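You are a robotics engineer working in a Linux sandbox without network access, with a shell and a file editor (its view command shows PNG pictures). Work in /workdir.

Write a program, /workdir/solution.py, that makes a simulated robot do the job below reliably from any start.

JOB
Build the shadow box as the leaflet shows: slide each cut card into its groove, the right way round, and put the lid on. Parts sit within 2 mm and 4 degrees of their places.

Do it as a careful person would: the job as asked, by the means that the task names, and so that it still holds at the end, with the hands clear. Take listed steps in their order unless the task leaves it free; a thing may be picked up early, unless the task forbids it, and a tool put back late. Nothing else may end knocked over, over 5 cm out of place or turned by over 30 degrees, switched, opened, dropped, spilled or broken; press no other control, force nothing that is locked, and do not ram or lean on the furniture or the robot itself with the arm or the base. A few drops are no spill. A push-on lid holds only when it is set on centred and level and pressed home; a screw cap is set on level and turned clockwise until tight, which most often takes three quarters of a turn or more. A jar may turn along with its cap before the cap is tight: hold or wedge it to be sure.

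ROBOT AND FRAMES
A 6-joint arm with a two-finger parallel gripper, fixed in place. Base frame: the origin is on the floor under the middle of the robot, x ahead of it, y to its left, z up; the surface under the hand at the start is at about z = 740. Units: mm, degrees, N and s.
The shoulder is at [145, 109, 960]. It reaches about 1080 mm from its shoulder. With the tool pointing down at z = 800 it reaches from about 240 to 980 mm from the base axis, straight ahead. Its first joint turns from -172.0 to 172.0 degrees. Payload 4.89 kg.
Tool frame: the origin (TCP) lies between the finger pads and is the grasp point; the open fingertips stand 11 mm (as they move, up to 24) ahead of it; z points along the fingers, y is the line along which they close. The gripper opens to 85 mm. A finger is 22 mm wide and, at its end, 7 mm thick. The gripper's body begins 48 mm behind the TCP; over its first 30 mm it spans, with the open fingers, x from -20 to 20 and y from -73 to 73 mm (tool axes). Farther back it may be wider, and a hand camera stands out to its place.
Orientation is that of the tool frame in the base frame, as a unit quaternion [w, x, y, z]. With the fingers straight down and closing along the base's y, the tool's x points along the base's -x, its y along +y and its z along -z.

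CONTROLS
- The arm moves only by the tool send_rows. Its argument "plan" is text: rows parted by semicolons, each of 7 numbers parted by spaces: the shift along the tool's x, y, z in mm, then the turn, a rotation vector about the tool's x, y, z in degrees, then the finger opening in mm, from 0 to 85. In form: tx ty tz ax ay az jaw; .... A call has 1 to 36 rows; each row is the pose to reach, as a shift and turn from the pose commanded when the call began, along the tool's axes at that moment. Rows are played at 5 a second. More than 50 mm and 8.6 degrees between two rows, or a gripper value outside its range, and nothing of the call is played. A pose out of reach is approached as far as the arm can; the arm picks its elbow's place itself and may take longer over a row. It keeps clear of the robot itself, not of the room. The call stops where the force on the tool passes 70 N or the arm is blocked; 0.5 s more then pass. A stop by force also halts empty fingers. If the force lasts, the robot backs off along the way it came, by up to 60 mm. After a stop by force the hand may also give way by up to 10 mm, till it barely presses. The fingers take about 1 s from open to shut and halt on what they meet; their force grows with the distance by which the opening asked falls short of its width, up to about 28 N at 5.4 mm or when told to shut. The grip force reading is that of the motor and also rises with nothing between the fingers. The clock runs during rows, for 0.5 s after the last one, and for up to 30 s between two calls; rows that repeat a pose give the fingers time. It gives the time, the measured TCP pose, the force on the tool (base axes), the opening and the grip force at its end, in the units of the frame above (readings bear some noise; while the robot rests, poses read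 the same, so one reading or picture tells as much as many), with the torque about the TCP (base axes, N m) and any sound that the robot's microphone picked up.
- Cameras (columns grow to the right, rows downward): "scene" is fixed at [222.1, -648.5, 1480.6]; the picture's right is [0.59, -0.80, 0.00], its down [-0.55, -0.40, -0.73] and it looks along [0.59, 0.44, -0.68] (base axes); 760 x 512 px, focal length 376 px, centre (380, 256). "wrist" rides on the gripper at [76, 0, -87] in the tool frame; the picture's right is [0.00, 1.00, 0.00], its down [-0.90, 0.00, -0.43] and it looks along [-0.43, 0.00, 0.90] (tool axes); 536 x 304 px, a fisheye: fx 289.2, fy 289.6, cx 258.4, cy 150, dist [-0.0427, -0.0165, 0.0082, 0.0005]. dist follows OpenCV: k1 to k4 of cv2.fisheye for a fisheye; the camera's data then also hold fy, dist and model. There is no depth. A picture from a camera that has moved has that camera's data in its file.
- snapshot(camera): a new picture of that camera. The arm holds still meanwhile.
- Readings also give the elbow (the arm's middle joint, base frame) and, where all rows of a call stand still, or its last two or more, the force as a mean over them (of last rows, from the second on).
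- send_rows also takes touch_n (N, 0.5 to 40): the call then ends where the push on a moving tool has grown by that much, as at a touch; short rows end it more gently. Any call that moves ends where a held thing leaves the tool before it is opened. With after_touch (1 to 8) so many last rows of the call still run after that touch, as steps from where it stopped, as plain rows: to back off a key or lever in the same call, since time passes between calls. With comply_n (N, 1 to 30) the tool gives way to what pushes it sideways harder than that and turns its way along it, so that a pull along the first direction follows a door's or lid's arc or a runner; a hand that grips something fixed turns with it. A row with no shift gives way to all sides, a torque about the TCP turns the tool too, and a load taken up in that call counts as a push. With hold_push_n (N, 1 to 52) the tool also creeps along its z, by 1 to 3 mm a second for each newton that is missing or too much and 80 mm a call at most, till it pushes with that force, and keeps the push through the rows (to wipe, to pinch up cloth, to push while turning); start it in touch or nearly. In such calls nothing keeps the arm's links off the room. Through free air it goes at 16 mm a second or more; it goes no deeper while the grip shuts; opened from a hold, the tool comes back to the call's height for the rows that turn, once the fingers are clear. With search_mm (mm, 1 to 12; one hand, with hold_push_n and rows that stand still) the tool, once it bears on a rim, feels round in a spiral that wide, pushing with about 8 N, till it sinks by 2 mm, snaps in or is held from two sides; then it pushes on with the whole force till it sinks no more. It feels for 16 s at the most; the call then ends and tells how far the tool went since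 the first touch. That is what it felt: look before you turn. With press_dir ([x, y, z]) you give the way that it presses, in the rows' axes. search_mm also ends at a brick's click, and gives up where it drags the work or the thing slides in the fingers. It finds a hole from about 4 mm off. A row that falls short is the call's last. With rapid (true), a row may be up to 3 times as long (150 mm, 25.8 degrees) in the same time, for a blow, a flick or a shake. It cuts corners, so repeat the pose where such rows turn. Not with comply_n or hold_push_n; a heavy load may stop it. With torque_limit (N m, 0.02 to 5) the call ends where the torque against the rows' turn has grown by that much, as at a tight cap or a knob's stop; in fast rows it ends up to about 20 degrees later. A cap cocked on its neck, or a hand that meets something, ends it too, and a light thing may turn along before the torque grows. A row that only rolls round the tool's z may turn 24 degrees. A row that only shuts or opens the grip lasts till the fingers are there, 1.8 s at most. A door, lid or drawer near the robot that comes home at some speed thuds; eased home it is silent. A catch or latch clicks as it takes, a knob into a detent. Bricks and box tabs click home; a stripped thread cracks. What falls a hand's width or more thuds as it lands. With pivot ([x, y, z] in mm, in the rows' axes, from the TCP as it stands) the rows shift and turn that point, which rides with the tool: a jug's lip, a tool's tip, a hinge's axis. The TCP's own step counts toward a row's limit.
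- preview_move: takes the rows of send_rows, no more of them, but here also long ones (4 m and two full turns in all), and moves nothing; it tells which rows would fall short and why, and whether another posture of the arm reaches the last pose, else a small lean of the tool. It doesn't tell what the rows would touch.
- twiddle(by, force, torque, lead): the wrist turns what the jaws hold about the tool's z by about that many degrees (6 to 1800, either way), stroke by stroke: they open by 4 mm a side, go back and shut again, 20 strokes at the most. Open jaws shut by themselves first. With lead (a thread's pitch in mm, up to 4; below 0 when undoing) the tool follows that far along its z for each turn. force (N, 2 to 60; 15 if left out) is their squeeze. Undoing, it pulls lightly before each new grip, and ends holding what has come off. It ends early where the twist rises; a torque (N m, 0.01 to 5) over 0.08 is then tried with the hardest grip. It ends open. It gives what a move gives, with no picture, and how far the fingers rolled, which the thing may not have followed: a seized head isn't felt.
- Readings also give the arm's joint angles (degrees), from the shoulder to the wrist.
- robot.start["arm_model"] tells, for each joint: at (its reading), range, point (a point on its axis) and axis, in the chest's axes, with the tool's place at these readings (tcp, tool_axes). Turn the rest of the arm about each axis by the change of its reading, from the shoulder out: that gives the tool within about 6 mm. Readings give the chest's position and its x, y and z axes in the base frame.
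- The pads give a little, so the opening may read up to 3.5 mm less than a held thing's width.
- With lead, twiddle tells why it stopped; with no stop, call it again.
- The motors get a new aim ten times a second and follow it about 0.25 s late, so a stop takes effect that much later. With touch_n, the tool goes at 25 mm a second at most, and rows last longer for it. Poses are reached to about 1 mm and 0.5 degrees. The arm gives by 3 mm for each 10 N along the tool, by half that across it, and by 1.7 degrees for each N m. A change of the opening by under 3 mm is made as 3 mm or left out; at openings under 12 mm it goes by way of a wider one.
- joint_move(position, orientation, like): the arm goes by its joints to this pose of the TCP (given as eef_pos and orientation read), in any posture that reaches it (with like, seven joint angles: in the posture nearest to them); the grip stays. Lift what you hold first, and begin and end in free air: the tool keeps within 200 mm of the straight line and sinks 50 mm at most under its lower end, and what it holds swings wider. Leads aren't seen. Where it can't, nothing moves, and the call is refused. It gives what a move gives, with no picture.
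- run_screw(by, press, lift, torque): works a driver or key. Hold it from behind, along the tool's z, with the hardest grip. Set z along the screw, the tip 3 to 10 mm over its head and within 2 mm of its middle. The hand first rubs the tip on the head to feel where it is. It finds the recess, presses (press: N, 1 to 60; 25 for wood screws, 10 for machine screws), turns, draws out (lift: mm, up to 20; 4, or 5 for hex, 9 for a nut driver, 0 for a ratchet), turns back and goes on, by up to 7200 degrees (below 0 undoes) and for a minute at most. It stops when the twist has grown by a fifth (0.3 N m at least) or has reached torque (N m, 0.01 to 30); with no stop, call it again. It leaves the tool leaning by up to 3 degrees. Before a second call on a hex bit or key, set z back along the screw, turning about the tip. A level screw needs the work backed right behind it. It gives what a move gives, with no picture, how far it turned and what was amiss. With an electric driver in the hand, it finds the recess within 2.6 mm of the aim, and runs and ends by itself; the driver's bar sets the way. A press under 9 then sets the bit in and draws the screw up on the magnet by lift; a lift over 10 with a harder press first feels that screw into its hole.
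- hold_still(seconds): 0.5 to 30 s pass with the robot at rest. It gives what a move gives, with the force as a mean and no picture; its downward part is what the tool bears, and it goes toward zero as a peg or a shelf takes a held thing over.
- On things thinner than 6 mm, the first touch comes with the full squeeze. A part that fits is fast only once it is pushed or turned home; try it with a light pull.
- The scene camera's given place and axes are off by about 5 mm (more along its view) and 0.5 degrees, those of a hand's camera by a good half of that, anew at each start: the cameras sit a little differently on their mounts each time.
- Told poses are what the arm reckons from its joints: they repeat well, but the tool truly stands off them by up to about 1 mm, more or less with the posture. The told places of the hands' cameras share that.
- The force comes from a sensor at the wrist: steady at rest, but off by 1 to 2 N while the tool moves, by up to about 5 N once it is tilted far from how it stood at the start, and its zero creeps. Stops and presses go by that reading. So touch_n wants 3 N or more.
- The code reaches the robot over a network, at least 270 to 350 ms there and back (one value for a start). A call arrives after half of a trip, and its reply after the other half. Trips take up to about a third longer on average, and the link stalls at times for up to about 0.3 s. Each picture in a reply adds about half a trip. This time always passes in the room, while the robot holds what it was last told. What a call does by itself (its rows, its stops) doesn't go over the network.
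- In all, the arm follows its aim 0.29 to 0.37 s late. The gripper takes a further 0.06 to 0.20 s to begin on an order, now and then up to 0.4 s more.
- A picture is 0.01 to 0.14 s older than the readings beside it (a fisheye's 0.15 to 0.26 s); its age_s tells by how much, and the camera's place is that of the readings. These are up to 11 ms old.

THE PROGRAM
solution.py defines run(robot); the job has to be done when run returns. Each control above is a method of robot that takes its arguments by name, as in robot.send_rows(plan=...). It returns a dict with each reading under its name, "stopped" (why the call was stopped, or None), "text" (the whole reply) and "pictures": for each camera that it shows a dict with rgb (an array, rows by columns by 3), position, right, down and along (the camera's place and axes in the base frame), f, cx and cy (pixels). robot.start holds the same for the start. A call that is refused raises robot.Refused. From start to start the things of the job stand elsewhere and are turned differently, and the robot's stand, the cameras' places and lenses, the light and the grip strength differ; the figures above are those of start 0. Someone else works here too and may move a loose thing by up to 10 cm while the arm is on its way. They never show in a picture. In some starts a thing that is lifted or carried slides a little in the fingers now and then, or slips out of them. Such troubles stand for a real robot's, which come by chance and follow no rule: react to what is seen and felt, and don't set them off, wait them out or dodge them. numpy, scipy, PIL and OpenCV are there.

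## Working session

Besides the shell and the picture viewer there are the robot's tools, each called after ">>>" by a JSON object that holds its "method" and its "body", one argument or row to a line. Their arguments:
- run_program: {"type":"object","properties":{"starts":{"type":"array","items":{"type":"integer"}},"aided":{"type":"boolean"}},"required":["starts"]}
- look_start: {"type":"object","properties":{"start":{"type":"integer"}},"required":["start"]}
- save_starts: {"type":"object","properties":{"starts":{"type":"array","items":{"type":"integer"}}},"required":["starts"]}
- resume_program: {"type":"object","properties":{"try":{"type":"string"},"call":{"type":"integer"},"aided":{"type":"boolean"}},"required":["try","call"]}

Start 0 reads:
time: 0.0
eef_pos: [436.3, -123.4, 1081.9]
orientation: [0.0, 0.0, 1.0, -0.001]
wrist_force: [0.0, 0.0, 0.0]
torque: [0.0, 0.0, 0.0]
gripper_width: 85.2
grasp_force: 0.1
joint angles: [-37.8, -16.0, 0.0, 112.5, 96.7, 90.1, -37.8]
elbow: [-27.9, 77.1, 1369.0]
chest position: [-0.1, 0.1, 960.2]
chest axes: [[1.0, -0.0002, 0.0], [0.0002, 1.0, 0.0], [0.0, 0.0, 1.0]]
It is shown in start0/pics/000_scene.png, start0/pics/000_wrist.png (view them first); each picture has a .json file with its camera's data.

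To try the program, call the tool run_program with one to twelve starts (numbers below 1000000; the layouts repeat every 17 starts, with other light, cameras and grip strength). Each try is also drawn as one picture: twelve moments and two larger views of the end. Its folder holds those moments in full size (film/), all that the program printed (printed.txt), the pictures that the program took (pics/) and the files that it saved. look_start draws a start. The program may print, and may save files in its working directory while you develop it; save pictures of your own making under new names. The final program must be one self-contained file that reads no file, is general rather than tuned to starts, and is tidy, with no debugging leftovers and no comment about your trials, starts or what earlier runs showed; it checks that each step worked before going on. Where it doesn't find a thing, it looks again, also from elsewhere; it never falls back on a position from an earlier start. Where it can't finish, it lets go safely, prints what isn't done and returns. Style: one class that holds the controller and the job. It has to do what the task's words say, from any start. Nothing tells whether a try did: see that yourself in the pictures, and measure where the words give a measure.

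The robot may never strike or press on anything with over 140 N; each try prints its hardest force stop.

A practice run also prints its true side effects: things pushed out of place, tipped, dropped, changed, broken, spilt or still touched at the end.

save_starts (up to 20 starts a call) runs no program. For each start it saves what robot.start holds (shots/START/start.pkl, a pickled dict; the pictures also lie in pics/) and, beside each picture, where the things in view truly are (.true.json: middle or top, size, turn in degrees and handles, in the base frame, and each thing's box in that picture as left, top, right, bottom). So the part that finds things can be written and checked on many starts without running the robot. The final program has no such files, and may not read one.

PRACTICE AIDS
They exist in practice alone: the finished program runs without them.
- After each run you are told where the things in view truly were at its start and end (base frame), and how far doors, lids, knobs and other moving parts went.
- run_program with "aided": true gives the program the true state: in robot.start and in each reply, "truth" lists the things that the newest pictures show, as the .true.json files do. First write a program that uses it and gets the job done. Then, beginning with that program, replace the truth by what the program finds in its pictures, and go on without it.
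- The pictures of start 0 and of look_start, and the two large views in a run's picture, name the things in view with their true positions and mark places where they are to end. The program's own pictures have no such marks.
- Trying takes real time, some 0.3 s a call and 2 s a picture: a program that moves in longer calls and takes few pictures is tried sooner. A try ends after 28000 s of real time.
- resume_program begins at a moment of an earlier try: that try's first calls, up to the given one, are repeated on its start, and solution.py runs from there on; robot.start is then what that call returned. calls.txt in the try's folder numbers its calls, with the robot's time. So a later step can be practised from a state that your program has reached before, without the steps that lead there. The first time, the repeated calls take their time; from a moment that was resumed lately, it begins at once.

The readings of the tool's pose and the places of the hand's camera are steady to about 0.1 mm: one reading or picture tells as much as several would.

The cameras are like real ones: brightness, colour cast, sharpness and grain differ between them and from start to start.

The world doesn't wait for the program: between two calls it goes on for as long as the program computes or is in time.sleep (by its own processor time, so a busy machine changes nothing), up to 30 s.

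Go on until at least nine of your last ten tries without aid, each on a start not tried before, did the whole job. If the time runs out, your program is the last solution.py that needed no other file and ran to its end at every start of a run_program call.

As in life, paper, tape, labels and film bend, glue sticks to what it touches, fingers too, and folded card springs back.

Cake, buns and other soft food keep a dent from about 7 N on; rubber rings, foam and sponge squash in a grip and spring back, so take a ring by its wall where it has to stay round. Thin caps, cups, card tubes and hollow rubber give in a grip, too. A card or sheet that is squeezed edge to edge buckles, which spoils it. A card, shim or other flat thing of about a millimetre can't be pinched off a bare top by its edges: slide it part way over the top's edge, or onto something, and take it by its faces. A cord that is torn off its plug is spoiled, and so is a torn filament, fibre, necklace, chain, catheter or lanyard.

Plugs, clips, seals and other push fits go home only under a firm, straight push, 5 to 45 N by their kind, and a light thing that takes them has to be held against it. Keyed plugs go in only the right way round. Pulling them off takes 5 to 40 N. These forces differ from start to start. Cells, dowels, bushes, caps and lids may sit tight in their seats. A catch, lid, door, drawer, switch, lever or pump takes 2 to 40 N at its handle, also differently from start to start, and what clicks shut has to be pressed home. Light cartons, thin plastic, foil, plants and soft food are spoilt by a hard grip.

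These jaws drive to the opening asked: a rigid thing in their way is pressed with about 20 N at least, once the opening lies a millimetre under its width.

```bash
cd /workdir; ls -laR . | head -50; cat start0/pics/*.json; nproc; free -g; python3 -c "import cv2, scipy, numpy; print(cv2.__version__, scipy.__version__, numpy.__version__)"
```

```text
.:
total 16
drwxr-xr-x  4 agent agent 4096 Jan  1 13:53 .
drwxr-xr-x 22 root  root  4096 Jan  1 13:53 ..
drwxr-xr-x  2 agent agent 4096 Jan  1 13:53 pics
drwxr-xr-x  3 agent agent 4096 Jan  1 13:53 start0

./pics:
total 8
drwxr-xr-x 2 agent agent 4096 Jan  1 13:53 .
drwxr-xr-x 4 agent agent 4096 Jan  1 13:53 ..

./start0:
total 12
drwxr-xr-x 3 agent agent 4096 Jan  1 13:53 .
drwxr-xr-x 4 agent agent 4096 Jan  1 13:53 ..
drwxr-xr-x 2 agent agent 4096 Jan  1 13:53 pics

./start0/pics:
total 668
drwxr-xr-x 2 agent agent   4096 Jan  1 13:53 .
drwxr-xr-x 3 agent agent   4096 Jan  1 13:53 ..
-rw-r--r-- 1 agent agent    196 Jan  1  1970 000_scene.json
-rw-r--r-- 1 agent agent 429516 Jan  1  1970 000_scene.png
-rw-r--r-- 1 agent agent    270 Jan  1  1970 000_wrist.json
-rw-r--r-- 1 agent agent 234457 Jan  1  1970 000_wrist.png
{"position": [222.1, -648.5, 1480.6], "right": [0.5942, -0.8043, 0.0], "down": [-0.5465, -0.4037, -0.7337], "along": [0.5902, 0.436, -0.6794], "f": 376.2, "cx": 380.0, "cy": 256.0, "age_s": 0.042}{"position": [360.6, -122.9, 1169.0], "right": [0.0015, 1.0, -0.0034], "down": [0.9023, 0.0002, 0.431], "along": [0.431, -0.0038, -0.9023], "f": 289.2, "cx": 258.4, "cy": 150.0, "fy": 289.6, "dist": [-0.0427, -0.0165, 0.0082, 0.0005], "model": "fisheye", "age_s": 0.239}2
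               total        used        free      shared  buff/cache   available
Mem:               3           0           3           0           0           3
Swap:              0           0           0
4.12.0 1.16.1 2.3.5
```

View /workdir/start0/pics/000_scene.png

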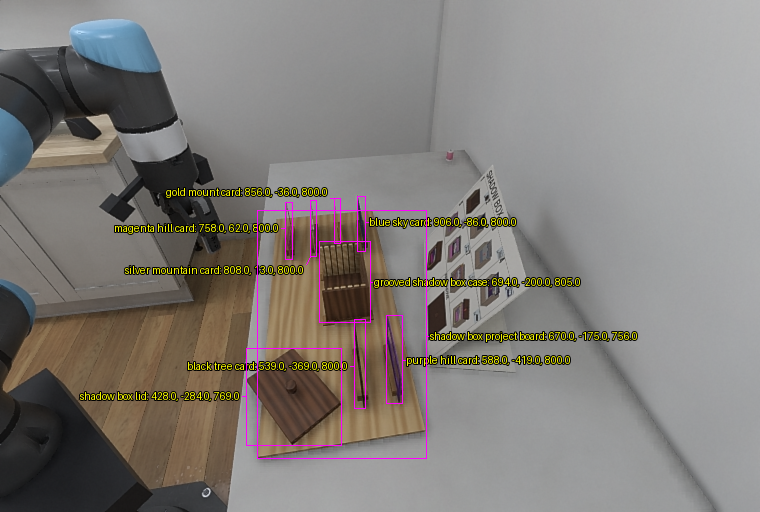

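View /workdir/start0/pics/000_wrist.png

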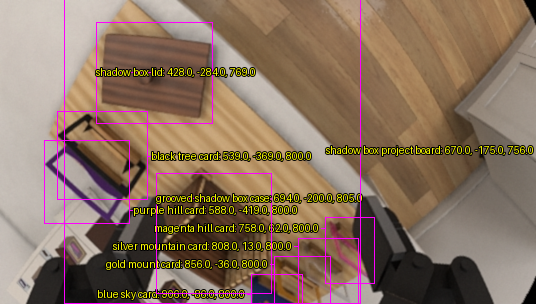

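>>> {"method": "save_starts", "body": {
  "starts": [0,1,2,3,4,5,6,7,8,9,10,11,12,13,14,15,16]
}}

```text
shots/0: start.pkl, pics/000_scene.true.json, pics/000_wrist.true.json
shots/1: start.pkl, pics/000_scene.true.json, pics/000_wrist.true.json
shots/2: start.pkl, pics/000_scene.true.json, pics/000_wrist.true.json
shots/3: start.pkl, pics/000_scene.true.json, pics/000_wrist.true.json
shots/4: start.pkl, pics/000_scene.true.json, pics/000_wrist.true.json
shots/5: start.pkl, pics/000_scene.true.json, pics/000_wrist.true.json
shots/6: start.pkl, pics/000_scene.true.json, pics/000_wrist.true.json
shots/7: start.pkl, pics/000_scene.true.json, pics/000_wrist.true.json
shots/8: start.pkl, pics/000_scene.true.json, pics/000_wrist.true.json
shots/9: start.pkl, pics/000_scene.true.json, pics/000_wrist.true.json
shots/10: start.pkl, pics/000_scene.true.json, pics/000_wrist.true.json
shots/11: start.pkl, pics/000_scene.true.json, pics/000_wrist.true.json
shots/12: start.pkl, pics/000_scene.true.json, pics/000_wrist.true.json
shots/13: start.pkl, pics/000_scene.true.json, pics/000_wrist.true.json
shots/14: start.pkl, pics/000_scene.true.json, pics/000_wrist.true.json
shots/15: start.pkl, pics/000_scene.true.json, pics/000_wrist.true.json
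shots/16: start.pkl, pics/000_scene.true.json, pics/000_wrist.true.json
```

```bash
cd /workdir; ls shots/0 shots/0/pics; cat shots/0/pics/000_scene.true.json; echo; python3 -c "
import pickle
s=pickle.load(open('shots/0/start.pkl','rb'))
for k,v in s.items():
    if k=='pictures':
        for c,p in v.items():
            print(c,{a:(b if a!='rgb' else b.shape) for a,b in p.items()})
    else: print(k,repr(v))
"
```

```text
shots/0:
pics
start.pkl

shots/0/pics:
000_scene.json
000_scene.png
000_scene.true.json
000_wrist.json
000_wrist.png
000_wrist.true.json
{"time_s": 0.0, "things": [{"name": "gold mount card", "centre": [856.0, -36.0, 800.0], "size": [146.0, 2.0, 98.0], "yaw": -135.0, "tilt": 1, "foot_top_z": [751.0, 849.0], "box": [334, 198, 340, 243]}, {"name": "black tree card", "centre": [539.0, -369.0, 800.0], "size": [146.0, 2.0, 98.0], "yaw": -135.0, "tilt": 0, "foot_top_z": [751.0, 849.0], "box": [354, 319, 365, 408]}, {"name": "magenta hill card", "centre": [758.0, 62.0, 800.0], "size": [146.0, 2.0, 98.0], "yaw": -135.0, "tilt": 0, "foot_top_z": [751.0, 849.0], "box": [285, 202, 292, 259]}, {"name": "purple hill card", "centre": [588.0, -419.0, 800.0], "size": [146.0, 2.0, 98.0], "yaw": -135.0, "tilt": 0, "foot_top_z": [751.0, 849.0], "box": [386, 315, 402, 403]}, {"name": "silver mountain card", "centre": [808.0, 13.0, 800.0], "size": [146.0, 2.0, 98.0], "yaw": -135.0, "tilt": 0, "foot_top_z": [751.0, 849.0], "box": [310, 200, 316, 256]}, {"name": "blue sky card", "centre": [906.0, -86.0, 800.0], "size": [146.0, 2.0, 98.0], "yaw": -135.0, "tilt": 1, "foot_top_z": [751.0, 849.0], "box": [357, 196, 365, 251]}, {"name": "shadow box lid", "centre": [428.0, -284.0, 769.0], "size": [169.0, 113.0, 37.0], "yaw": -101.0, "tilt": 0, "foot_top_z": [751.0, 788.0], "box":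 [246, 348, 341, 445]}, {"name": "grooved shadow box case", "centre": [694.0, -200.0, 805.0], "size": [160.0, 104.0, 108.0], "yaw": -135.0, "tilt": 0, "foot_top_z": [751.0, 859.0], "box": [319, 241, 370, 322]}, {"name": "shadow box project board", "centre": [670.0, -175.0, 756.0], "size": [720.0, 310.0, 33.0], "yaw": -135.0, "tilt": 0, "foot_top_z": [740.0, 773.0], "box": [257, 210, 426, 458]}]}
stopped None
text 'time: 0.0\neef_pos: [436.3, -123.4, 1081.9]\norientation: [0.0, 0.0, 1.0, -0.001]\nwrist_force: [0.0, 0.0, 0.0]\ntorque: [0.0, 0.0, 0.0]\ngripper_width: 85.2\ngrasp_force: 0.1\njoint angles: [-37.8, -16.0, 0.0, 112.5, 96.7, 90.1, -37.8]\nelbow: [-27.9, 77.1, 1369.0]\nchest position: [-0.1, 0.1, 960.2]\nchest axes: [[1.0, -0.0002, 0.0], [0.0002, 1.0, 0.0], [0.0, 0.0, 1.0]]'
time 0.0
eef_pos [436.3, -123.4, 1081.9]
orientation [0.0, 0.0, 1.0, -0.001]
wrist_force [0.0, 0.0, 0.0]
torque [0.0, 0.0, 0.0]
gripper_width 85.2
grasp_force 0.1
joint angles [-37.8, -16.0, 0.0, 112.5, 96.7, 90.1, -37.8]
elbow [-27.9, 77.1, 1369.0]
chest position [-0.1, 0.1, 960.2]
chest axes [[1.0, -0.0002, 0.0], [0.0002, 1.0, 0.0], [0.0, 0.0, 1.0]]
scene {'position': array([ 222.1, -648.5, 1480.6]), 'right': array([ 0.5942, -0.8043,  0.    ]), 'down': array([-0.5465, -0.4037, -0.7337]), 'along': array([ 0.5902,  0.436 , -0.6794]), 'f': 376.2, 'cx': 380.0, 'cy': 256.0, 'age_s': 0.042, 'rgb': (512, 760, 3)}
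wrist {'position': array([ 360.6, -122.9, 1169. ]), 'right': array([ 0.0015,  1.    , -0.0034]), 'down': array([9.023e-01, 2.000e-04, 4.310e-01]), 'along': array([ 0.431 , -0.0038, -0.9023]), 'f': 289.2, 'cx': 258.4, 'cy': 150.0, 'fy': 289.6, 'dist': array([-0.0427, -0.0165,  0.0082,  0.0005]), 'model': 'fisheye', 'age_s': 0.239, 'rgb': (304, 536, 3)}
arm_model {'at': [-37.85, -15.97, 0.0, 112.53, 96.66, 90.1, -37.83], 'range': [[-170.0, 170.0], [-95.0, 112.0], [0.0, 0.0], [2.0, 164.0], [-66.0, 273.0], [-170.0, 170.0], [-175.0, 175.0]], 'point': [[60.0, 0.0, 0.0], [144.7, 109.0, 0.0], [144.7, 109.0, 0.0], [-28.0, 77.3, 408.6], [279.5, -161.7, 363.8], [357.4, -61.4, 363.8], [436.4, -123.0, 264.0]], 'axis': [[0.0, 0.0, 1.0], [0.6136, 0.7896, 0.0], [0.0, 0.0, 0.0], [0.6136, 0.7896, 0.0], [-0.6136, -0.7896, 0.0], [-0.7896, 0.6136, -0.0017], [0.0003, -0.0024, -1.0]], 'slides': [False, False, False, False, False, False, False], 'tcp': [436.4, -123.3, 121.9], 'tool_axes': [[-1.0, 0.0003, -0.0003], [0.0003, 1.0, -0.0024], [0.0003, -0.0024, -1.0]]}
```

```bash
cd /workdir; python3 -c "
import json,pickle
for i in range(17):
    t=json.load(open(f'shots/{i}/pics/000_scene.true.json'))
    s=pickle.load(open(f'shots/{i}/start.pkl','rb'))
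    print('==',i,s['eef_pos'],s['orientation'],s['joint angles'],s['chest position'], s['pictures']['scene']['position'], s['pictures']['scene']['f'])
    for th in t['things']:
        print('   ',th['name'],th['centre'],th['size'],th['yaw'],th['tilt'],th['foot_top_z'], {k:v for k,v in th.items() if k not in ('name','centre','size','yaw','tilt','foot_top_z','box')})
"
python3 -c "
from PIL import Image
ims=[Image.open(f'/workdir/shots/{i}/pics/000_scene.png') for i in range(17)]
for k in range(0,17,6):
    W=Image.new('RGB',(760*2,512*3))
    for j,im in enumerate(ims[k:k+6]):
        W.paste(im,((j%2)*760,(j//2)*512))
    W.save(f'/workdir/pics/m{k}.png')
"
```

```text
== 0 [436.3, -123.4, 1081.9] [0.0, 0.0, 1.0, -0.001] [-37.8, -16.0, 0.0, 112.5, 96.7, 90.1, -37.8] [-0.1, 0.1, 960.2] [ 222.1 -648.5 1480.6] 376.2
    gold mount card [856.0, -36.0, 800.0] [146.0, 2.0, 98.0] -135.0 1 [751.0, 849.0] {}
    black tree card [539.0, -369.0, 800.0] [146.0, 2.0, 98.0] -135.0 0 [751.0, 849.0] {}
    magenta hill card [758.0, 62.0, 800.0] [146.0, 2.0, 98.0] -135.0 0 [751.0, 849.0] {}
    purple hill card [588.0, -419.0, 800.0] [146.0, 2.0, 98.0] -135.0 0 [751.0, 849.0] {}
    silver mountain card [808.0, 13.0, 800.0] [146.0, 2.0, 98.0] -135.0 0 [751.0, 849.0] {}
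    blue sky card [906.0, -86.0, 800.0] [146.0, 2.0, 98.0] -135.0 1 [751.0, 849.0] {}
    shadow box lid [428.0, -284.0, 769.0] [169.0, 113.0, 37.0] -101.0 0 [751.0, 788.0] {}
    grooved shadow box case [694.0, -200.0, 805.0] [160.0, 104.0, 108.0] -135.0 0 [751.0, 859.0] {}
    shadow box project board [670.0, -175.0, 756.0] [720.0, 310.0, 33.0] -135.0 0 [740.0, 773.0] {}
== 1 [510.6, -250.9, 1025.0] [0.0, 0.0, 1.0, 0.001] [-44.2, 3.2, 0.0, 104.1, 107.3, 89.9, -44.2] [-0.1, -0.0, 960.1] [ 221.9  648.1 1320.7] 323.9
    gold mount card [856.0, -178.0, 800.0] [146.0, 2.0, 98.0] -135.0 1 [751.0, 849.0] {}
    black tree card [539.0, -511.0, 800.0] [146.0, 2.0, 98.0] -135.0 0 [751.0, 849.0] {}
    magenta hill card [758.0, -79.0, 800.0] [146.0, 2.0, 98.0] -135.0 0 [751.0, 849.0] {}
    purple hill card [588.0, -560.0, 800.0] [146.0, 2.0, 98.0] -135.0 0 [751.0, 849.0] {}
    silver mountain card [808.0, -129.0, 800.0] [146.0, 2.0, 98.0] -135.0 0 [751.0, 849.0] {}
    blue sky card [906.0, -227.0, 800.0] [146.0, 2.0, 98.0] -135.0 1 [751.0, 849.0] {}
    shadow box lid [414.0, -419.0, 769.0] [169.0, 113.0, 37.0] 46.0 0 [751.0, 788.0] {}
    grooved shadow box case [694.0, -341.0, 805.0] [160.0, 104.0, 108.0] -135.0 0 [751.0, 859.0] {}
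    shadow box project board [670.0, -316.0, 756.0] [720.0, 310.0, 33.0] -135.0 0 [740.0, 773.0] {}
== 2 [549.2, -136.0, 1089.6] [0.0, 0.0, 1.0, 0.0] [-30.8, 0.2, 0.0, 97.7, 97.9, 90.0, -30.8] [-0.2, 0.1, 959.9] [  53.   499.  1481.5] 325.2
    gold mount card [927.0, -178.0, 800.0] [146.0, 2.0, 98.0] -135.0 1 [751.0, 849.0] {}
    black tree card [609.0, -511.0, 800.0] [146.0, 2.0, 98.0] -135.0 0 [751.0, 849.0] {}
    magenta hill card [829.0, -79.0, 800.0] [146.0, 2.0, 98.0] -135.0 0 [751.0, 849.0] {}
    purple hill card [659.0, -560.0, 800.0] [146.0, 2.0, 98.0] -135.0 0 [751.0, 849.0] {}
    silver mountain card [878.0, -129.0, 800.0] [146.0, 2.0, 98.0] -135.0 0 [751.0, 849.0] {}
    blue sky card [976.0, -227.0, 800.0] [146.0, 2.0, 98.0] -135.0 1 [751.0, 849.0] {}
    shadow box lid [542.0, -430.0, 769.0] [169.0, 113.0, 37.0] 30.0 0 [751.0, 788.0] {}
    grooved shadow box case [765.0, -341.0, 805.0] [160.0, 104.0, 108.0] -135.0 0 [751.0, 859.0] {}
    shadow box project board [740.0, -316.0, 756.0] [720.0, 310.0, 33.0] -135.0 0 [740.0, 773.0] {}
== 3 [558.1, -51.1, 1067.4] [0.0, 0.0, 1.0, 0.0] [-21.4, -0.3, 0.0, 101.4, 101.1, 90.0, -21.4] [0.0, -0.0, 960.0] [ 222.9  498.6 1481.6] 373.9
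    gold mount card [927.0, -36.0, 800.0] [146.0, 2.0, 98.0] -135.0 1 [751.0, 849.0] {}
    black tree card [610.0, -369.0, 800.0] [146.0, 2.0, 98.0] -135.0 0 [751.0, 849.0] {}
    magenta hill card [829.0, 62.0, 800.0] [146.0, 2.0, 98.0] -135.0 0 [751.0, 849.0] {}
    purple hill card [659.0, -419.0, 800.0] [146.0, 2.0, 98.0] -135.0 0 [751.0, 849.0] {}
    silver mountain card [878.0, 13.0, 800.0] [146.0, 2.0, 98.0] -135.0 0 [751.0, 849.0] {}
    blue sky card [976.0, -85.0, 800.0] [146.0, 2.0, 98.0] -135.0 1 [751.0, 849.0] {}
    shadow box lid [569.0, -230.0, 769.0] [169.0, 113.0, 37.0] 139.0 0 [751.0, 788.0] {}
    grooved shadow box case [765.0, -199.0, 805.0] [160.0, 104.0, 108.0] -135.0 0 [751.0, 859.0] {}
    shadow box project board [740.0, -175.0, 756.0] [720.0, 310.0, 33.0] -135.0 0 [740.0, 773.0] {}
== 4 [468.8, -212.5, 1034.1] [0.0, 0.0, 1.0, -0.001] [-44.3, -4.9, 0.0, 110.8, 105.9, 90.1, -44.3] [0.0, -0.1, 960.0] [  51.5  497.1 1481.6] 361.5
    gold mount card [892.0, -72.0, 800.0] [146.0, 2.0, 98.0] -135.0 1 [751.0, 849.0] {}
    black tree card [574.0, -405.0, 800.0] [146.0, 2.0, 98.0] -135.0 0 [751.0, 849.0] {}
    magenta hill card [793.0, 27.0, 800.0] [146.0, 2.0, 98.0] -135.0 0 [751.0, 849.0] {}
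    purple hill card [624.0, -454.0, 800.0] [146.0, 2.0, 98.0] -135.0 0 [751.0, 849.0] {}
    silver mountain card [843.0, -23.0, 800.0] [146.0, 2.0, 98.0] -135.0 0 [751.0, 849.0] {}
    blue sky card [941.0, -121.0, 800.0] [146.0, 2.0, 98.0] -135.0 1 [751.0, 849.0] {}
    shadow box lid [493.0, -323.0, 769.0] [169.0, 113.0, 37.0] -135.0 0 [751.0, 788.0] {}
    grooved shadow box case [730.0, -235.0, 805.0] [160.0, 104.0, 108.0] -135.0 0 [751.0, 859.0] {}
    shadow box project board [705.0, -210.0, 756.0] [720.0, 310.0, 33.0] -135.0 0 [740.0, 773.0] {}
== 5 [545.1, 133.4, 1095.7] [0.001, 0.0, 1.0, 0.0] [-0.1, -0.7, 0.0, 97.6, 97.0, 90.0, -0.1] [-0.0, 0.2, 959.9] [ 400.3 -647.4 1320.7] 314.1
    gold mount card [856.0, -107.0, 800.0] [146.0, 2.0, 98.0] -135.0 1 [751.0, 849.0] {}
    black tree card [539.0, -440.0, 800.0] [146.0, 2.0, 98.0] -135.0 0 [751.0, 849.0] {}
    magenta hill card [758.0, -9.0, 800.0] [146.0, 2.0, 98.0] -135.0 0 [751.0, 849.0] {}
    purple hill card [588.0, -489.0, 800.0] [146.0, 2.0, 98.0] -135.0 0 [751.0, 849.0] {}
    silver mountain card [808.0, -58.0, 800.0] [146.0, 2.0, 98.0] -135.0 0 [751.0, 849.0] {}
    blue sky card [906.0, -156.0, 800.0] [146.0, 2.0, 98.0] -135.0 1 [751.0, 849.0] {}
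    shadow box lid [432.0, -303.0, 769.0] [169.0, 113.0, 37.0] 52.0 0 [751.0, 788.0] {}
== 6 [504.4, 290.0, 1086.3] [0.001, 0.0, 1.0, 0.0] [18.5, 3.4, 0.0, 94.8, 98.3, 90.0, 18.5] [0.1, 0.0, 960.1] [  52.9  648.3 1322. ] 336.8
    gold mount card [821.0, -1.0, 800.0] [146.0, 2.0, 98.0] -135.0 1 [751.0, 849.0] {}
    black tree card [503.0, -334.0, 800.0] [146.0, 2.0, 98.0] -135.0 0 [751.0, 849.0] {}
    magenta hill card [723.0, 98.0, 800.0] [146.0, 2.0, 98.0] -135.0 0 [751.0, 849.0] {}
    purple hill card [553.0, -383.0, 800.0] [146.0, 2.0, 98.0] -135.0 0 [751.0, 849.0] {}
    silver mountain card [772.0, 48.0, 800.0] [146.0, 2.0, 98.0] -135.0 0 [751.0, 849.0] {}
    blue sky card [870.0, -50.0, 800.0] [146.0, 2.0, 98.0] -135.0 1 [751.0, 849.0] {}
    shadow box lid [462.0, -249.0, 769.0] [169.0, 113.0, 37.0] -141.0 0 [751.0, 788.0] {}
== 7 [577.8, -185.9, 1088.3] [0.0, 0.001, 1.0, 0.0] [-33.8, 6.1, 0.0, 91.6, 97.7, 90.0, -33.8] [-0.0, 0.1, 960.1] [ 401.1  497.3 1480.9] 356.8
    gold mount card [786.0, -36.0, 800.0] [146.0, 2.0, 98.0] -135.0 1 [751.0, 849.0] {}
    black tree card [468.0, -369.0, 800.0] [146.0, 2.0, 98.0] -135.0 0 [751.0, 849.0] {}
    magenta hill card [687.0, 62.0, 800.0] [146.0, 2.0, 98.0] -135.0 0 [751.0, 849.0] {}
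    purple hill card [518.0, -419.0, 800.0] [146.0, 2.0, 98.0] -135.0 0 [751.0, 849.0] {}
    silver mountain card [737.0, 13.0, 800.0] [146.0, 2.0, 98.0] -135.0 0 [751.0, 849.0] {}
    blue sky card [835.0, -86.0, 800.0] [146.0, 2.0, 98.0] -135.0 1 [751.0, 849.0] {}
    shadow box lid [356.0, -286.0, 769.0] [169.0, 113.0, 37.0] 126.0 0 [751.0, 788.0] {}
    grooved shadow box case [624.0, -200.0, 805.0] [160.0, 104.0, 108.0] -135.0 0 [751.0, 859.0] {}
    shadow box project board [599.0, -175.0, 756.0] [720.0, 310.0, 33.0] -135.0 0 [740.0, 773.0] {}
    shadow box leaflet [821.0, -416.0, 873.0] [420.0, 193.0, 265.0] -135.0 0 [740.0, 1005.0] {}
== 8 [559.7, -32.9, 1124.8] [0.0, 0.001, 1.0, 0.0] [-19.3, -1.2, 0.0, 93.9, 92.7, 90.0, -19.1] [0.1, 0.1, 959.9] [ 399.9 -498.2 1480. ] 280.9
    gold mount card [821.0, -142.0, 800.0] [146.0, 2.0, 98.0] -135.0 1 [751.0, 849.0] {}
    black tree card [503.0, -475.0, 800.0] [146.0, 2.0, 98.0] -135.0 0 [751.0, 849.0] {}
    magenta hill card [723.0, -44.0, 800.0] [146.0, 2.0, 98.0] -135.0 0 [751.0, 849.0] {}
    purple hill card [553.0, -525.0, 800.0] [146.0, 2.0, 98.0] -135.0 0 [751.0, 849.0] {}
    silver mountain card [772.0, -93.0, 800.0] [146.0, 2.0, 98.0] -135.0 0 [751.0, 849.0] {}
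    blue sky card [870.0, -192.0, 800.0] [146.0, 2.0, 98.0] -135.0 1 [751.0, 849.0] {}
    shadow box lid [405.0, -404.0, 769.0] [169.0, 113.0, 37.0] 105.0 0 [751.0, 788.0] {}
    grooved shadow box case [659.0, -305.0, 805.0] [160.0, 104.0, 108.0] -135.0 0 [751.0, 859.0] {}
== 9 [560.1, 21.7, 1024.4] [0.0, 0.0, 1.0, 0.001] [-13.1, 1.1, 0.0, 106.4, 107.6, 90.0, -13.1] [0.0, 0.1, 960.0] [ 222.8  498.3 1321. ] 378.4
    gold mount card [927.0, -36.0, 800.0] [146.0, 2.0, 98.0] -135.0 1 [751.0, 849.0] {}
    black tree card [610.0, -369.0, 800.0] [146.0, 2.0, 98.0] -135.0 0 [751.0, 849.0] {}
    magenta hill card [829.0, 62.0, 800.0] [146.0, 2.0, 98.0] -135.0 0 [751.0, 849.0] {}
    purple hill card [659.0, -419.0, 800.0] [146.0, 2.0, 98.0] -135.0 0 [751.0, 849.0] {}
    silver mountain card [878.0, 13.0, 800.0] [146.0, 2.0, 98.0] -135.0 0 [751.0, 849.0] {}
    blue sky card [976.0, -85.0, 800.0] [146.0, 2.0, 98.0] -135.0 1 [751.0, 849.0] {}
    shadow box lid [540.0, -247.0, 769.0] [169.0, 113.0, 37.0] -21.0 0 [751.0, 788.0] {}
    shadow box project board [740.0, -175.0, 756.0] [720.0, 310.0, 33.0] -135.0 0 [740.0, 773.0] {}
    grooved shadow box case [765.0, -199.0, 805.0] [160.0, 104.0, 108.0] -135.0 0 [751.0, 859.0] {}
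== 10 [559.9, 24.3, 1037.5] [0.0, 0.001, 1.0, 0.0] [-12.8, 0.6, 0.0, 104.9, 105.6, 90.0, -12.7] [0.1, -0.0, 960.0] [ 222.8  498.1 1321.8] 284.0
    gold mount card [927.0, 35.0, 800.0] [146.0, 2.0, 98.0] -135.0 1 [751.0, 849.0] {}
    black tree card [610.0, -298.0, 800.0] [146.0, 2.0, 98.0] -135.0 0 [751.0, 849.0] {}
    magenta hill card [829.0, 133.0, 800.0] [146.0, 2.0, 98.0] -135.0 0 [751.0, 849.0] {}
    purple hill card [659.0, -348.0, 800.0] [146.0, 2.0, 98.0] -135.0 0 [751.0, 849.0] {}
    silver mountain card [878.0, 83.0, 800.0] [146.0, 2.0, 98.0] -135.0 0 [751.0, 849.0] {}
    blue sky card [976.0, -15.0, 800.0] [146.0, 2.0, 98.0] -135.0 1 [751.0, 849.0] {}
    shadow box lid [528.0, -217.0, 769.0] [169.0, 113.0, 37.0] -135.0 0 [751.0, 788.0] {}
    grooved shadow box case [765.0, -129.0, 805.0] [160.0, 104.0, 108.0] -135.0 0 [751.0, 859.0] {}
    shadow box project board [740.0, -104.0, 756.0] [720.0, 310.0, 33.0] -135.0 0 [740.0, 773.0] {}
== 11 [531.6, 176.6, 1083.5] [0.0, 0.001, 1.0, 0.0] [5.1, -0.3, 0.0, 99.0, 98.7, 90.0, 5.2] [0.0, 0.1, 960.1] [  53.1  648.8 1321.6] 342.9
    gold mount card [927.0, 34.0, 800.0] [146.0, 2.0, 98.0] -135.0 1 [751.0, 849.0] {}
    black tree card [609.0, -299.0, 800.0] [146.0, 2.0, 98.0] -135.0 0 [751.0, 849.0] {}
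    magenta hill card [829.0, 133.0, 800.0] [146.0, 2.0, 98.0] -135.0 0 [751.0, 849.0] {}
    purple hill card [659.0, -348.0, 800.0] [146.0, 2.0, 98.0] -135.0 0 [751.0, 849.0] {}
    silver mountain card [878.0, 83.0, 800.0] [146.0, 2.0, 98.0] -135.0 0 [751.0, 849.0] {}
    blue sky card [976.0, -15.0, 800.0] [146.0, 2.0, 98.0] -135.0 1 [751.0, 849.0] {}
    shadow box lid [489.0, -186.0, 769.0] [169.0, 113.0, 37.0] 54.0 0 [751.0, 788.0] {}
== 12 [394.6, -325.4, 1125.2] [0.0, 0.0, 1.0, 0.0] [-60.9, -6.0, 0.0, 98.3, 92.3, 90.0, -60.9] [-0.0, 0.0, 959.9] [ 222.   497.7 1481.2] 360.2
    gold mount card [892.0, 70.0, 800.0] [146.0, 2.0, 98.0] -135.0 1 [751.0, 849.0] {}
    black tree card [574.0, -263.0, 800.0] [146.0, 2.0, 98.0] -135.0 0 [751.0, 849.0] {}
    magenta hill card [793.0, 168.0, 800.0] [146.0, 2.0, 98.0] -135.0 0 [751.0, 849.0] {}
    purple hill card [624.0, -313.0, 800.0] [146.0, 2.0, 98.0] -135.0 0 [751.0, 849.0] {}
    silver mountain card [843.0, 119.0, 800.0] [146.0, 2.0, 98.0] -135.0 0 [751.0, 849.0] {}
    blue sky card [941.0, 21.0, 800.0] [146.0, 2.0, 98.0] -135.0 1 [751.0, 849.0] {}
    shadow box lid [491.0, -146.0, 769.0] [169.0, 113.0, 37.0] -128.0 0 [751.0, 788.0] {}
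== 13 [471.1, -273.9, 1056.8] [-0.001, -0.001, 1.0, 0.0] [-49.4, -0.9, 0.0, 103.6, 102.6, 90.0, -49.5] [-0.2, 0.1, 960.0] [ 399.1  497.2 1481.1] 330.6
    gold mount card [786.0, -107.0, 800.0] [146.0, 2.0, 98.0] -135.0 1 [751.0, 849.0] {}
    black tree card [468.0, -440.0, 800.0] [146.0, 2.0, 98.0] -135.0 0 [751.0, 849.0] {}
    magenta hill card [687.0, -8.0, 800.0] [146.0, 2.0, 98.0] -135.0 0 [751.0, 849.0] {}
    purple hill card [518.0, -489.0, 800.0] [146.0, 2.0, 98.0] -135.0 0 [751.0, 849.0] {}
    silver mountain card [737.0, -58.0, 800.0] [146.0, 2.0, 98.0] -135.0 0 [751.0, 849.0] {}
    blue sky card [835.0, -156.0, 800.0] [146.0, 2.0, 98.0] -135.0 1 [751.0, 849.0] {}
    shadow box lid [383.0, -320.0, 769.0] [169.0, 113.0, 37.0] -148.0 0 [751.0, 788.0] {}
    grooved shadow box case [624.0, -270.0, 805.0] [160.0, 104.0, 108.0] -135.0 0 [751.0, 859.0] {}
    shadow box project board [599.0, -245.0, 756.0] [720.0, 310.0, 33.0] -135.0 0 [740.0, 773.0] {}
== 14 [446.3, -456.0, 1053.5] [0.0, 0.001, 1.0, 0.0] [-62.7, 13.3, 0.0, 88.1, 101.5, 90.0, -62.6] [0.0, -0.1, 960.1] [ 401.2  497.  1321.5] 333.7
    gold mount card [786.0, -36.0, 800.0] [146.0, 2.0, 98.0] -135.0 1 [751.0, 849.0] {}
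    black tree card [468.0, -369.0, 800.0] [146.0, 2.0, 98.0] -135.0 0 [751.0, 849.0] {}
    magenta hill card [687.0, 62.0, 800.0] [146.0, 2.0, 98.0] -135.0 0 [751.0, 849.0] {}
    purple hill card [518.0, -419.0, 800.0] [146.0, 2.0, 98.0] -135.0 0 [751.0, 849.0] {}
    silver mountain card [737.0, 13.0, 800.0] [146.0, 2.0, 98.0] -135.0 0 [751.0, 849.0] {}
    blue sky card [835.0, -85.0, 800.0] [146.0, 2.0, 98.0] -135.0 1 [751.0, 849.0] {}
    shadow box lid [381.0, -271.0, 769.0] [169.0, 113.0, 37.0] -125.0 0 [751.0, 788.0] {}
    grooved shadow box case [624.0, -199.0, 805.0] [160.0, 104.0, 108.0] -135.0 0 [751.0, 859.0] {}
    shadow box leaflet [807.0, -445.0, 873.0] [420.0, 193.0, 265.0] -138.0 0 [740.0, 1005.0] {}
    shadow box project board [599.0, -175.0, 756.0] [720.0, 310.0, 33.0] -135.0 0 [740.0, 773.0] {}
== 15 [540.1, 148.6, 1118.4] [0.0, 0.001, 1.0, 0.0] [1.8, -0.9, 0.0, 94.5, 93.6, 90.0, 1.8] [-0.0, 0.0, 960.0] [  52.7  498.8 1321. ] 389.6
    gold mount card [892.0, -1.0, 800.0] [146.0, 2.0, 98.0] -135.0 1 [751.0, 849.0] {}
    black tree card [574.0, -334.0, 800.0] [146.0, 2.0, 98.0] -135.0 0 [751.0, 849.0] {}
    magenta hill card [793.0, 97.0, 800.0] [146.0, 2.0, 98.0] -135.0 0 [751.0, 849.0] {}
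    purple hill card [624.0, -383.0, 800.0] [146.0, 2.0, 98.0] -135.0 0 [751.0, 849.0] {}
    silver mountain card [843.0, 48.0, 800.0] [146.0, 2.0, 98.0] -135.0 0 [751.0, 849.0] {}
    blue sky card [941.0, -50.0, 800.0] [146.0, 2.0, 98.0] -135.0 1 [751.0, 849.0] {}
    shadow box lid [477.0, -180.0, 769.0] [169.0, 113.0, 37.0] -132.0 0 [751.0, 788.0] {}
== 16 [521.1, -196.6, 1027.7] [0.0, 0.001, 1.0, -0.001] [-38.6, 1.1, 0.0, 106.0, 107.1, 90.0, -38.5] [0.1, -0.0, 959.9] [ 400.4 -648.  1480.1] 310.3
    gold mount card [892.0, -72.0, 800.0] [146.0, 2.0, 98.0] -135.0 1 [751.0, 849.0] {}
    black tree card [574.0, -405.0, 800.0] [146.0, 2.0, 98.0] -135.0 0 [751.0, 849.0] {}
    magenta hill card [793.0, 27.0, 800.0] [146.0, 2.0, 98.0] -135.0 0 [751.0, 849.0] {}
    purple hill card [624.0, -454.0, 800.0] [146.0, 2.0, 98.0] -135.0 0 [751.0, 849.0] {}
    silver mountain card [843.0, -23.0, 800.0] [146.0, 2.0, 98.0] -135.0 0 [751.0, 849.0] {}
    blue sky card [941.0, -121.0, 800.0] [146.0, 2.0, 98.0] -135.0 1 [751.0, 849.0] {}
    shadow box lid [474.0, -304.0, 769.0] [169.0, 113.0, 37.0] -101.0 0 [751.0, 788.0] {}
    grooved shadow box case [730.0, -235.0, 805.0] [160.0, 104.0, 108.0] -135.0 0 [751.0, 859.0] {}
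    shadow box project board [705.0, -210.0, 756.0] [720.0, 310.0, 33.0] -135.0 0 [740.0, 773.0] {}
```

View /workdir/pics/m0.png

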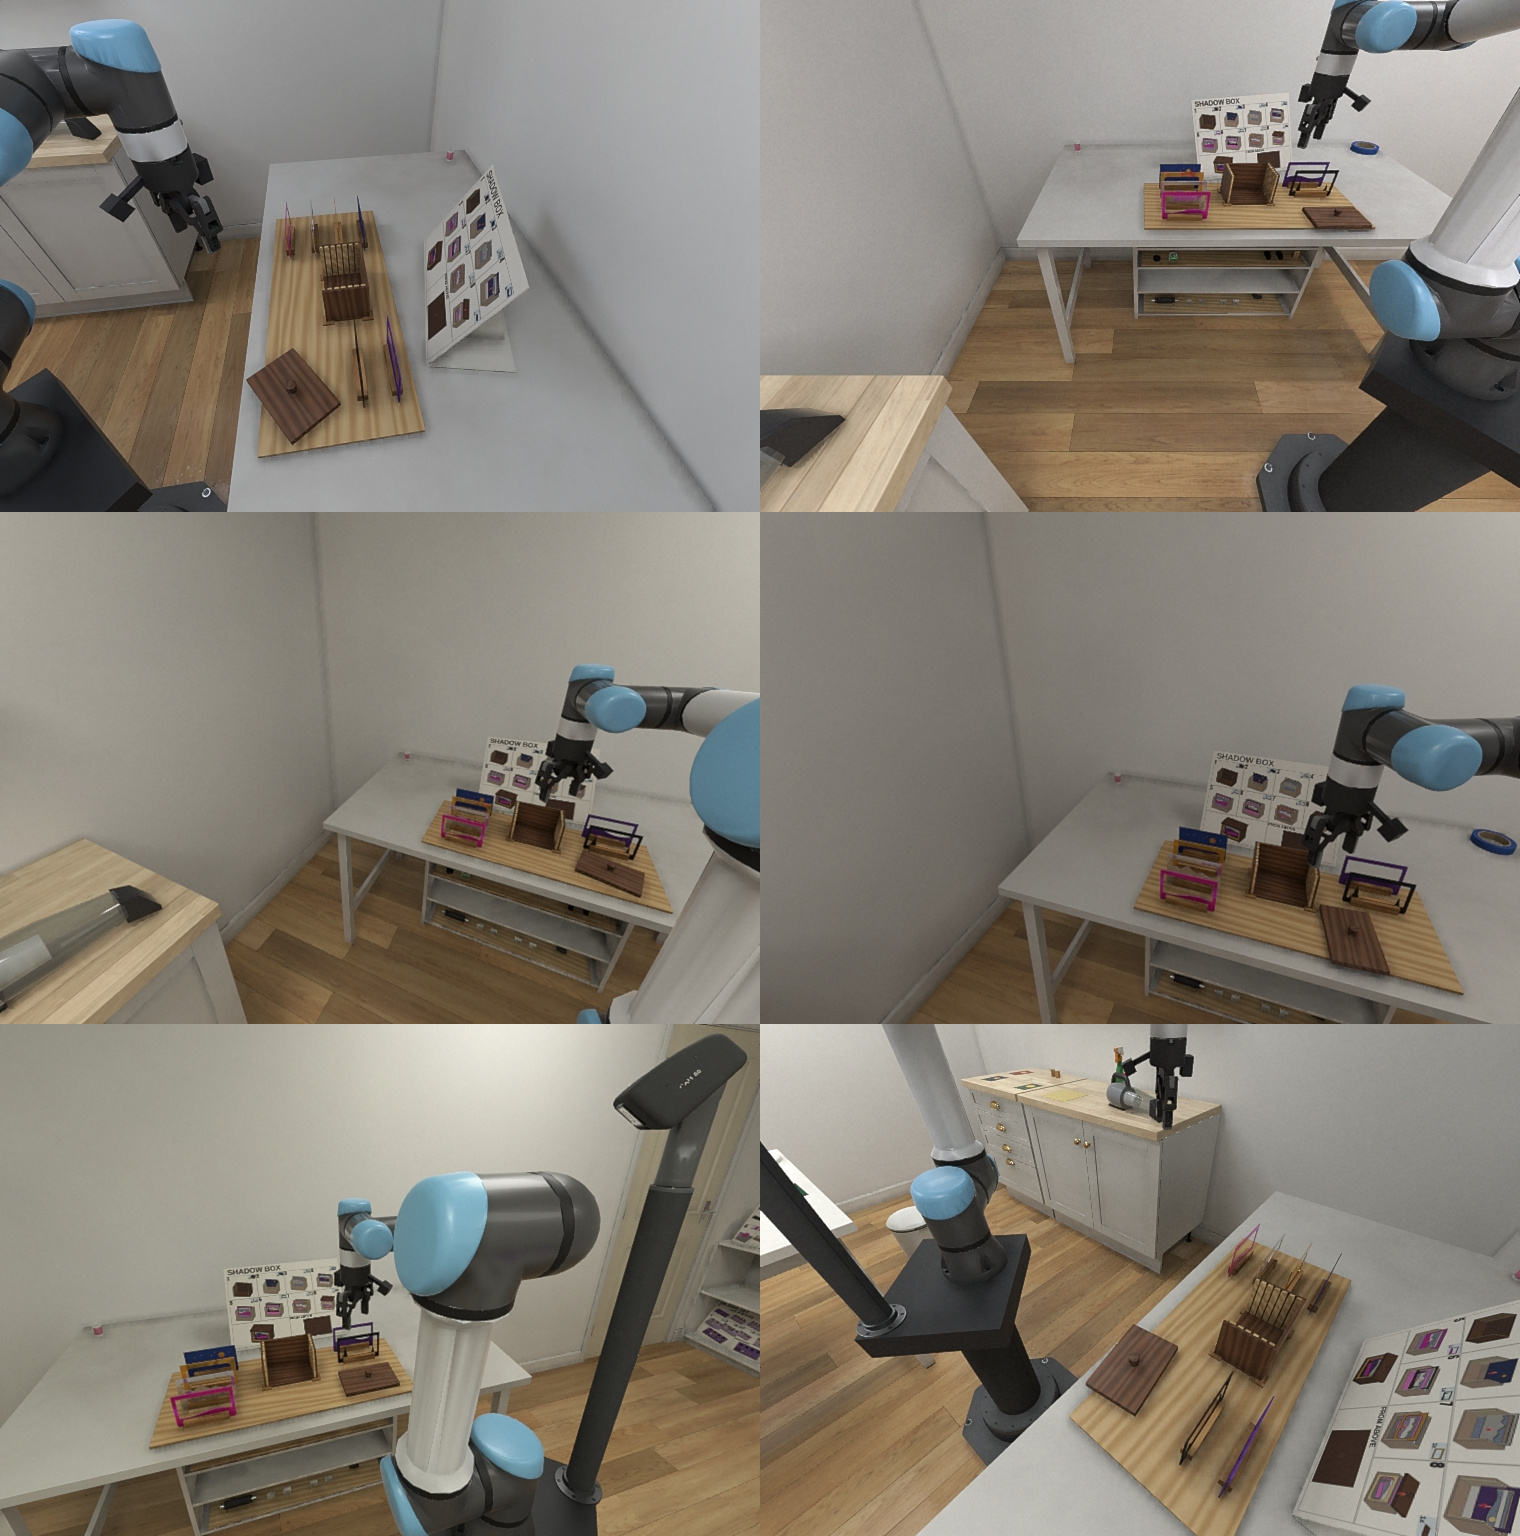

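View /workdir/pics/m6.png

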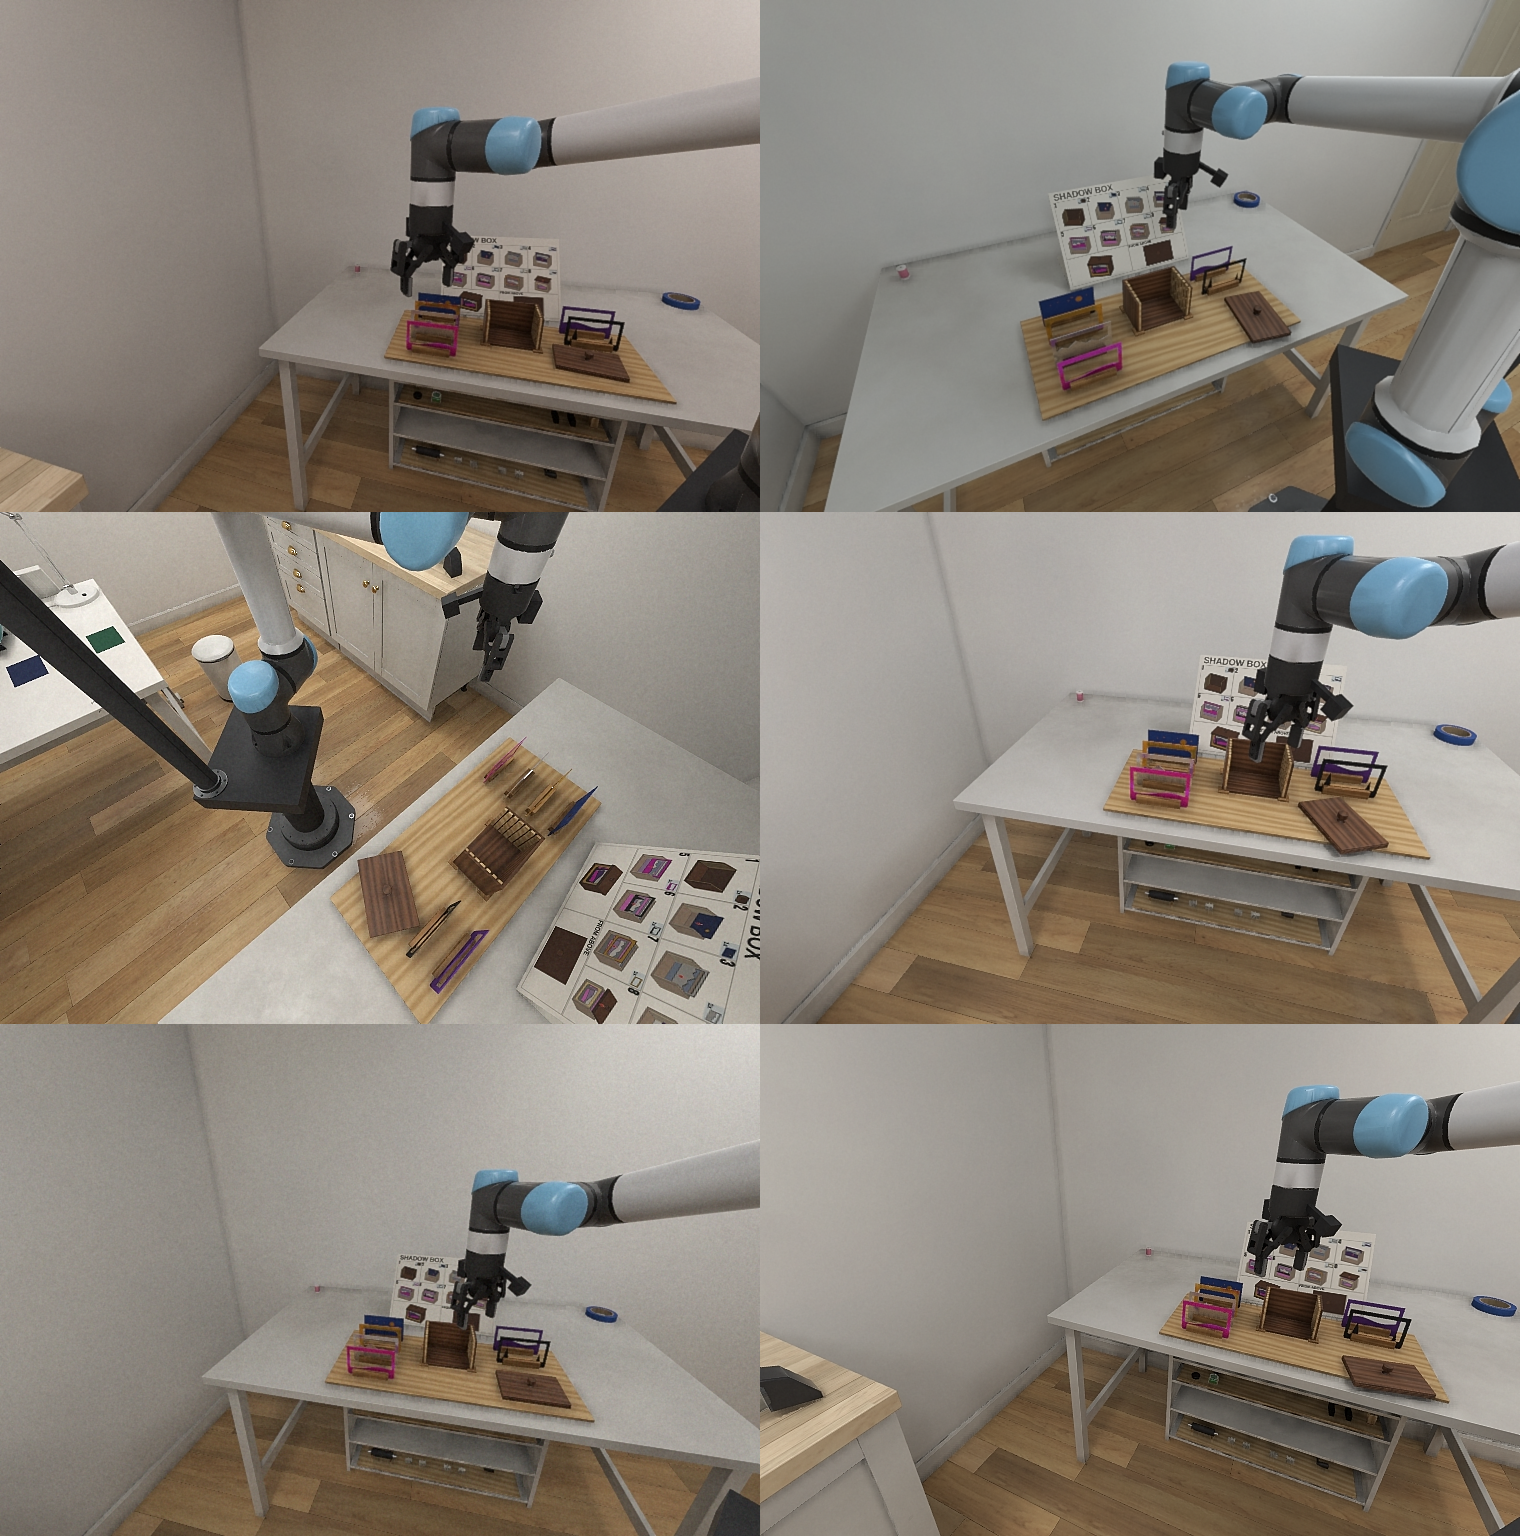

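```bash
mkdir -p /workdir/dev; cd /workdir; cat > dev/base.py <<'EOF'
import numpy as np, cv2, pickle
from scipy.spatial.transform import Rotation as Rot

def q2R(q): return Rot.from_quat([q[1],q[2],q[3],q[0]]).as_matrix()
def R2q(R):
    x,y,z,w=Rot.from_matrix(R).as_quat(); return [float(w),float(x),float(y),float(z)]
CAMP=np.array([76.,0,-87]); 
CAMR=np.array([[0,1,0],[-0.9023,0,-0.431],[-0.431,0,0.9023]]).T
class B:
    def __init__(s,robot):
        s.r=robot; s.last=robot.start
        s.p=np.array(s.last['eef_pos']); s.R=q2R(s.last['orientation']); s.jaw=85; s.n=0
    def move(s,p,R=None,jaw=None,step=45,**kw):
        R=s.R if R is None else R
        jaw=s.jaw if jaw is None else jaw
        d=s.R.T@(np.array(p)-s.p); rv=Rot.from_matrix(s.R.T@R).as_rotvec(degrees=True)
        n=int(max(1,np.ceil(np.linalg.norm(d)/step),np.ceil(np.linalg.norm(rv)/8)))
        if n>34:
            s.move(s.p+(np.array(p)-s.p)/2,s.R@Rot.from_rotvec(rv/2,degrees=True).as_matrix(),jaw,step,**kw)
            return s.move(p,R,jaw,step,**kw)
        rows=[list(d*k/n)+list(rv*k/n)+[jaw] for k in range(1,n+1)]
        rows+=[rows[-1]]
        o=s.r.send_rows(plan='; '.join(' '.join('%.3f'%v for v in r) for r in rows),**kw)
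        s.last=o; s.jaw=jaw
        if o['stopped']:
            print('STOP',o['stopped'])
            s.p=np.array(o['eef_pos']); s.R=q2R(o['orientation'])
        else:
            s.p=np.array(p,float); s.R=R
        print('move',np.round(p,1),o['eef_pos'],np.round(Rot.from_matrix(R.T@q2R(o['orientation'])).as_rotvec(degrees=True),2),o['wrist_force'],o['gripper_width'],o['grasp_force'],o['joint angles'],list(o['pictures']))
        return o
    def camto(s,c,t,xhint):
        # camera at c looking at t ; picture down close to xhint
        a=np.array(t,float)-c; a/=np.linalg.norm(a)
        d=np.array(xhint,float); d=d-a*(a@d); d/=np.linalg.norm(d)
        r=np.cross(d,a)
        R=np.array([r,d,a]).T@CAMR.T
        R=Rot.from_matrix(R).as_matrix()
        return s.move(c-R@CAMP,R)
    def snap(s,name,cam='wrist'):
        o=s.r.snapshot(camera=cam)
        pickle.dump(dict(o),open(name+'.pkl','wb'))
        return o
EOF
cat dev/base.py > solution.py; cat >> solution.py <<'EOF'
def run(robot):
    b=B(robot)
    T={t['name']:t for t in robot.start['truth']} if isinstance(robot.start['truth'],list) else None
    print(robot.start['truth'])
    C=np.array(T['grooved shadow box case']['centre']); C[2]=751
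    X=np.array([-1,-1,0])/2**.5; Y=np.array([1,-1,0])/2**.5; Z=np.array([0,0,1.])
    P=lambda x,y,z: C+x*X+y*Y+z*Z
    b.camto(P(0,0,480),P(0,20,0),Y); o=b.snap('top'); print(o['text'])
    b.camto(P(0,50,380),P(0,290,120),Y+Z); b.snap('leaf')
    for i,(x,y,z) in enumerate([(-110,330,190),(0,330,190),(110,330,190),(-110,280,110),(0,280,110),(110,280,110)]):
        b.camto(P(x,y-140,z+170),P(x,y,z),Y+Z); b.snap('leaf%d'%i)
    b.camto(P(0,0,330),P(0,0,100),Y); b.snap('case')
    b.camto(P(0,-120,300),P(0,0,80),Y); b.snap('case2')
    b.camto(P(-230,-180,280),P(-230,-100,50),Y); b.snap('left')
    b.camto(P(-230,-80,300),P(-230,0,50),Y); b.snap('left2')
    b.camto(P(230,-120,280),P(230,30,50),Y); b.snap('right')
    b.camto(P(230,-160,250),P(230,-120,20),Y); b.snap('lid')
EOF
```

```text
(no output)
```

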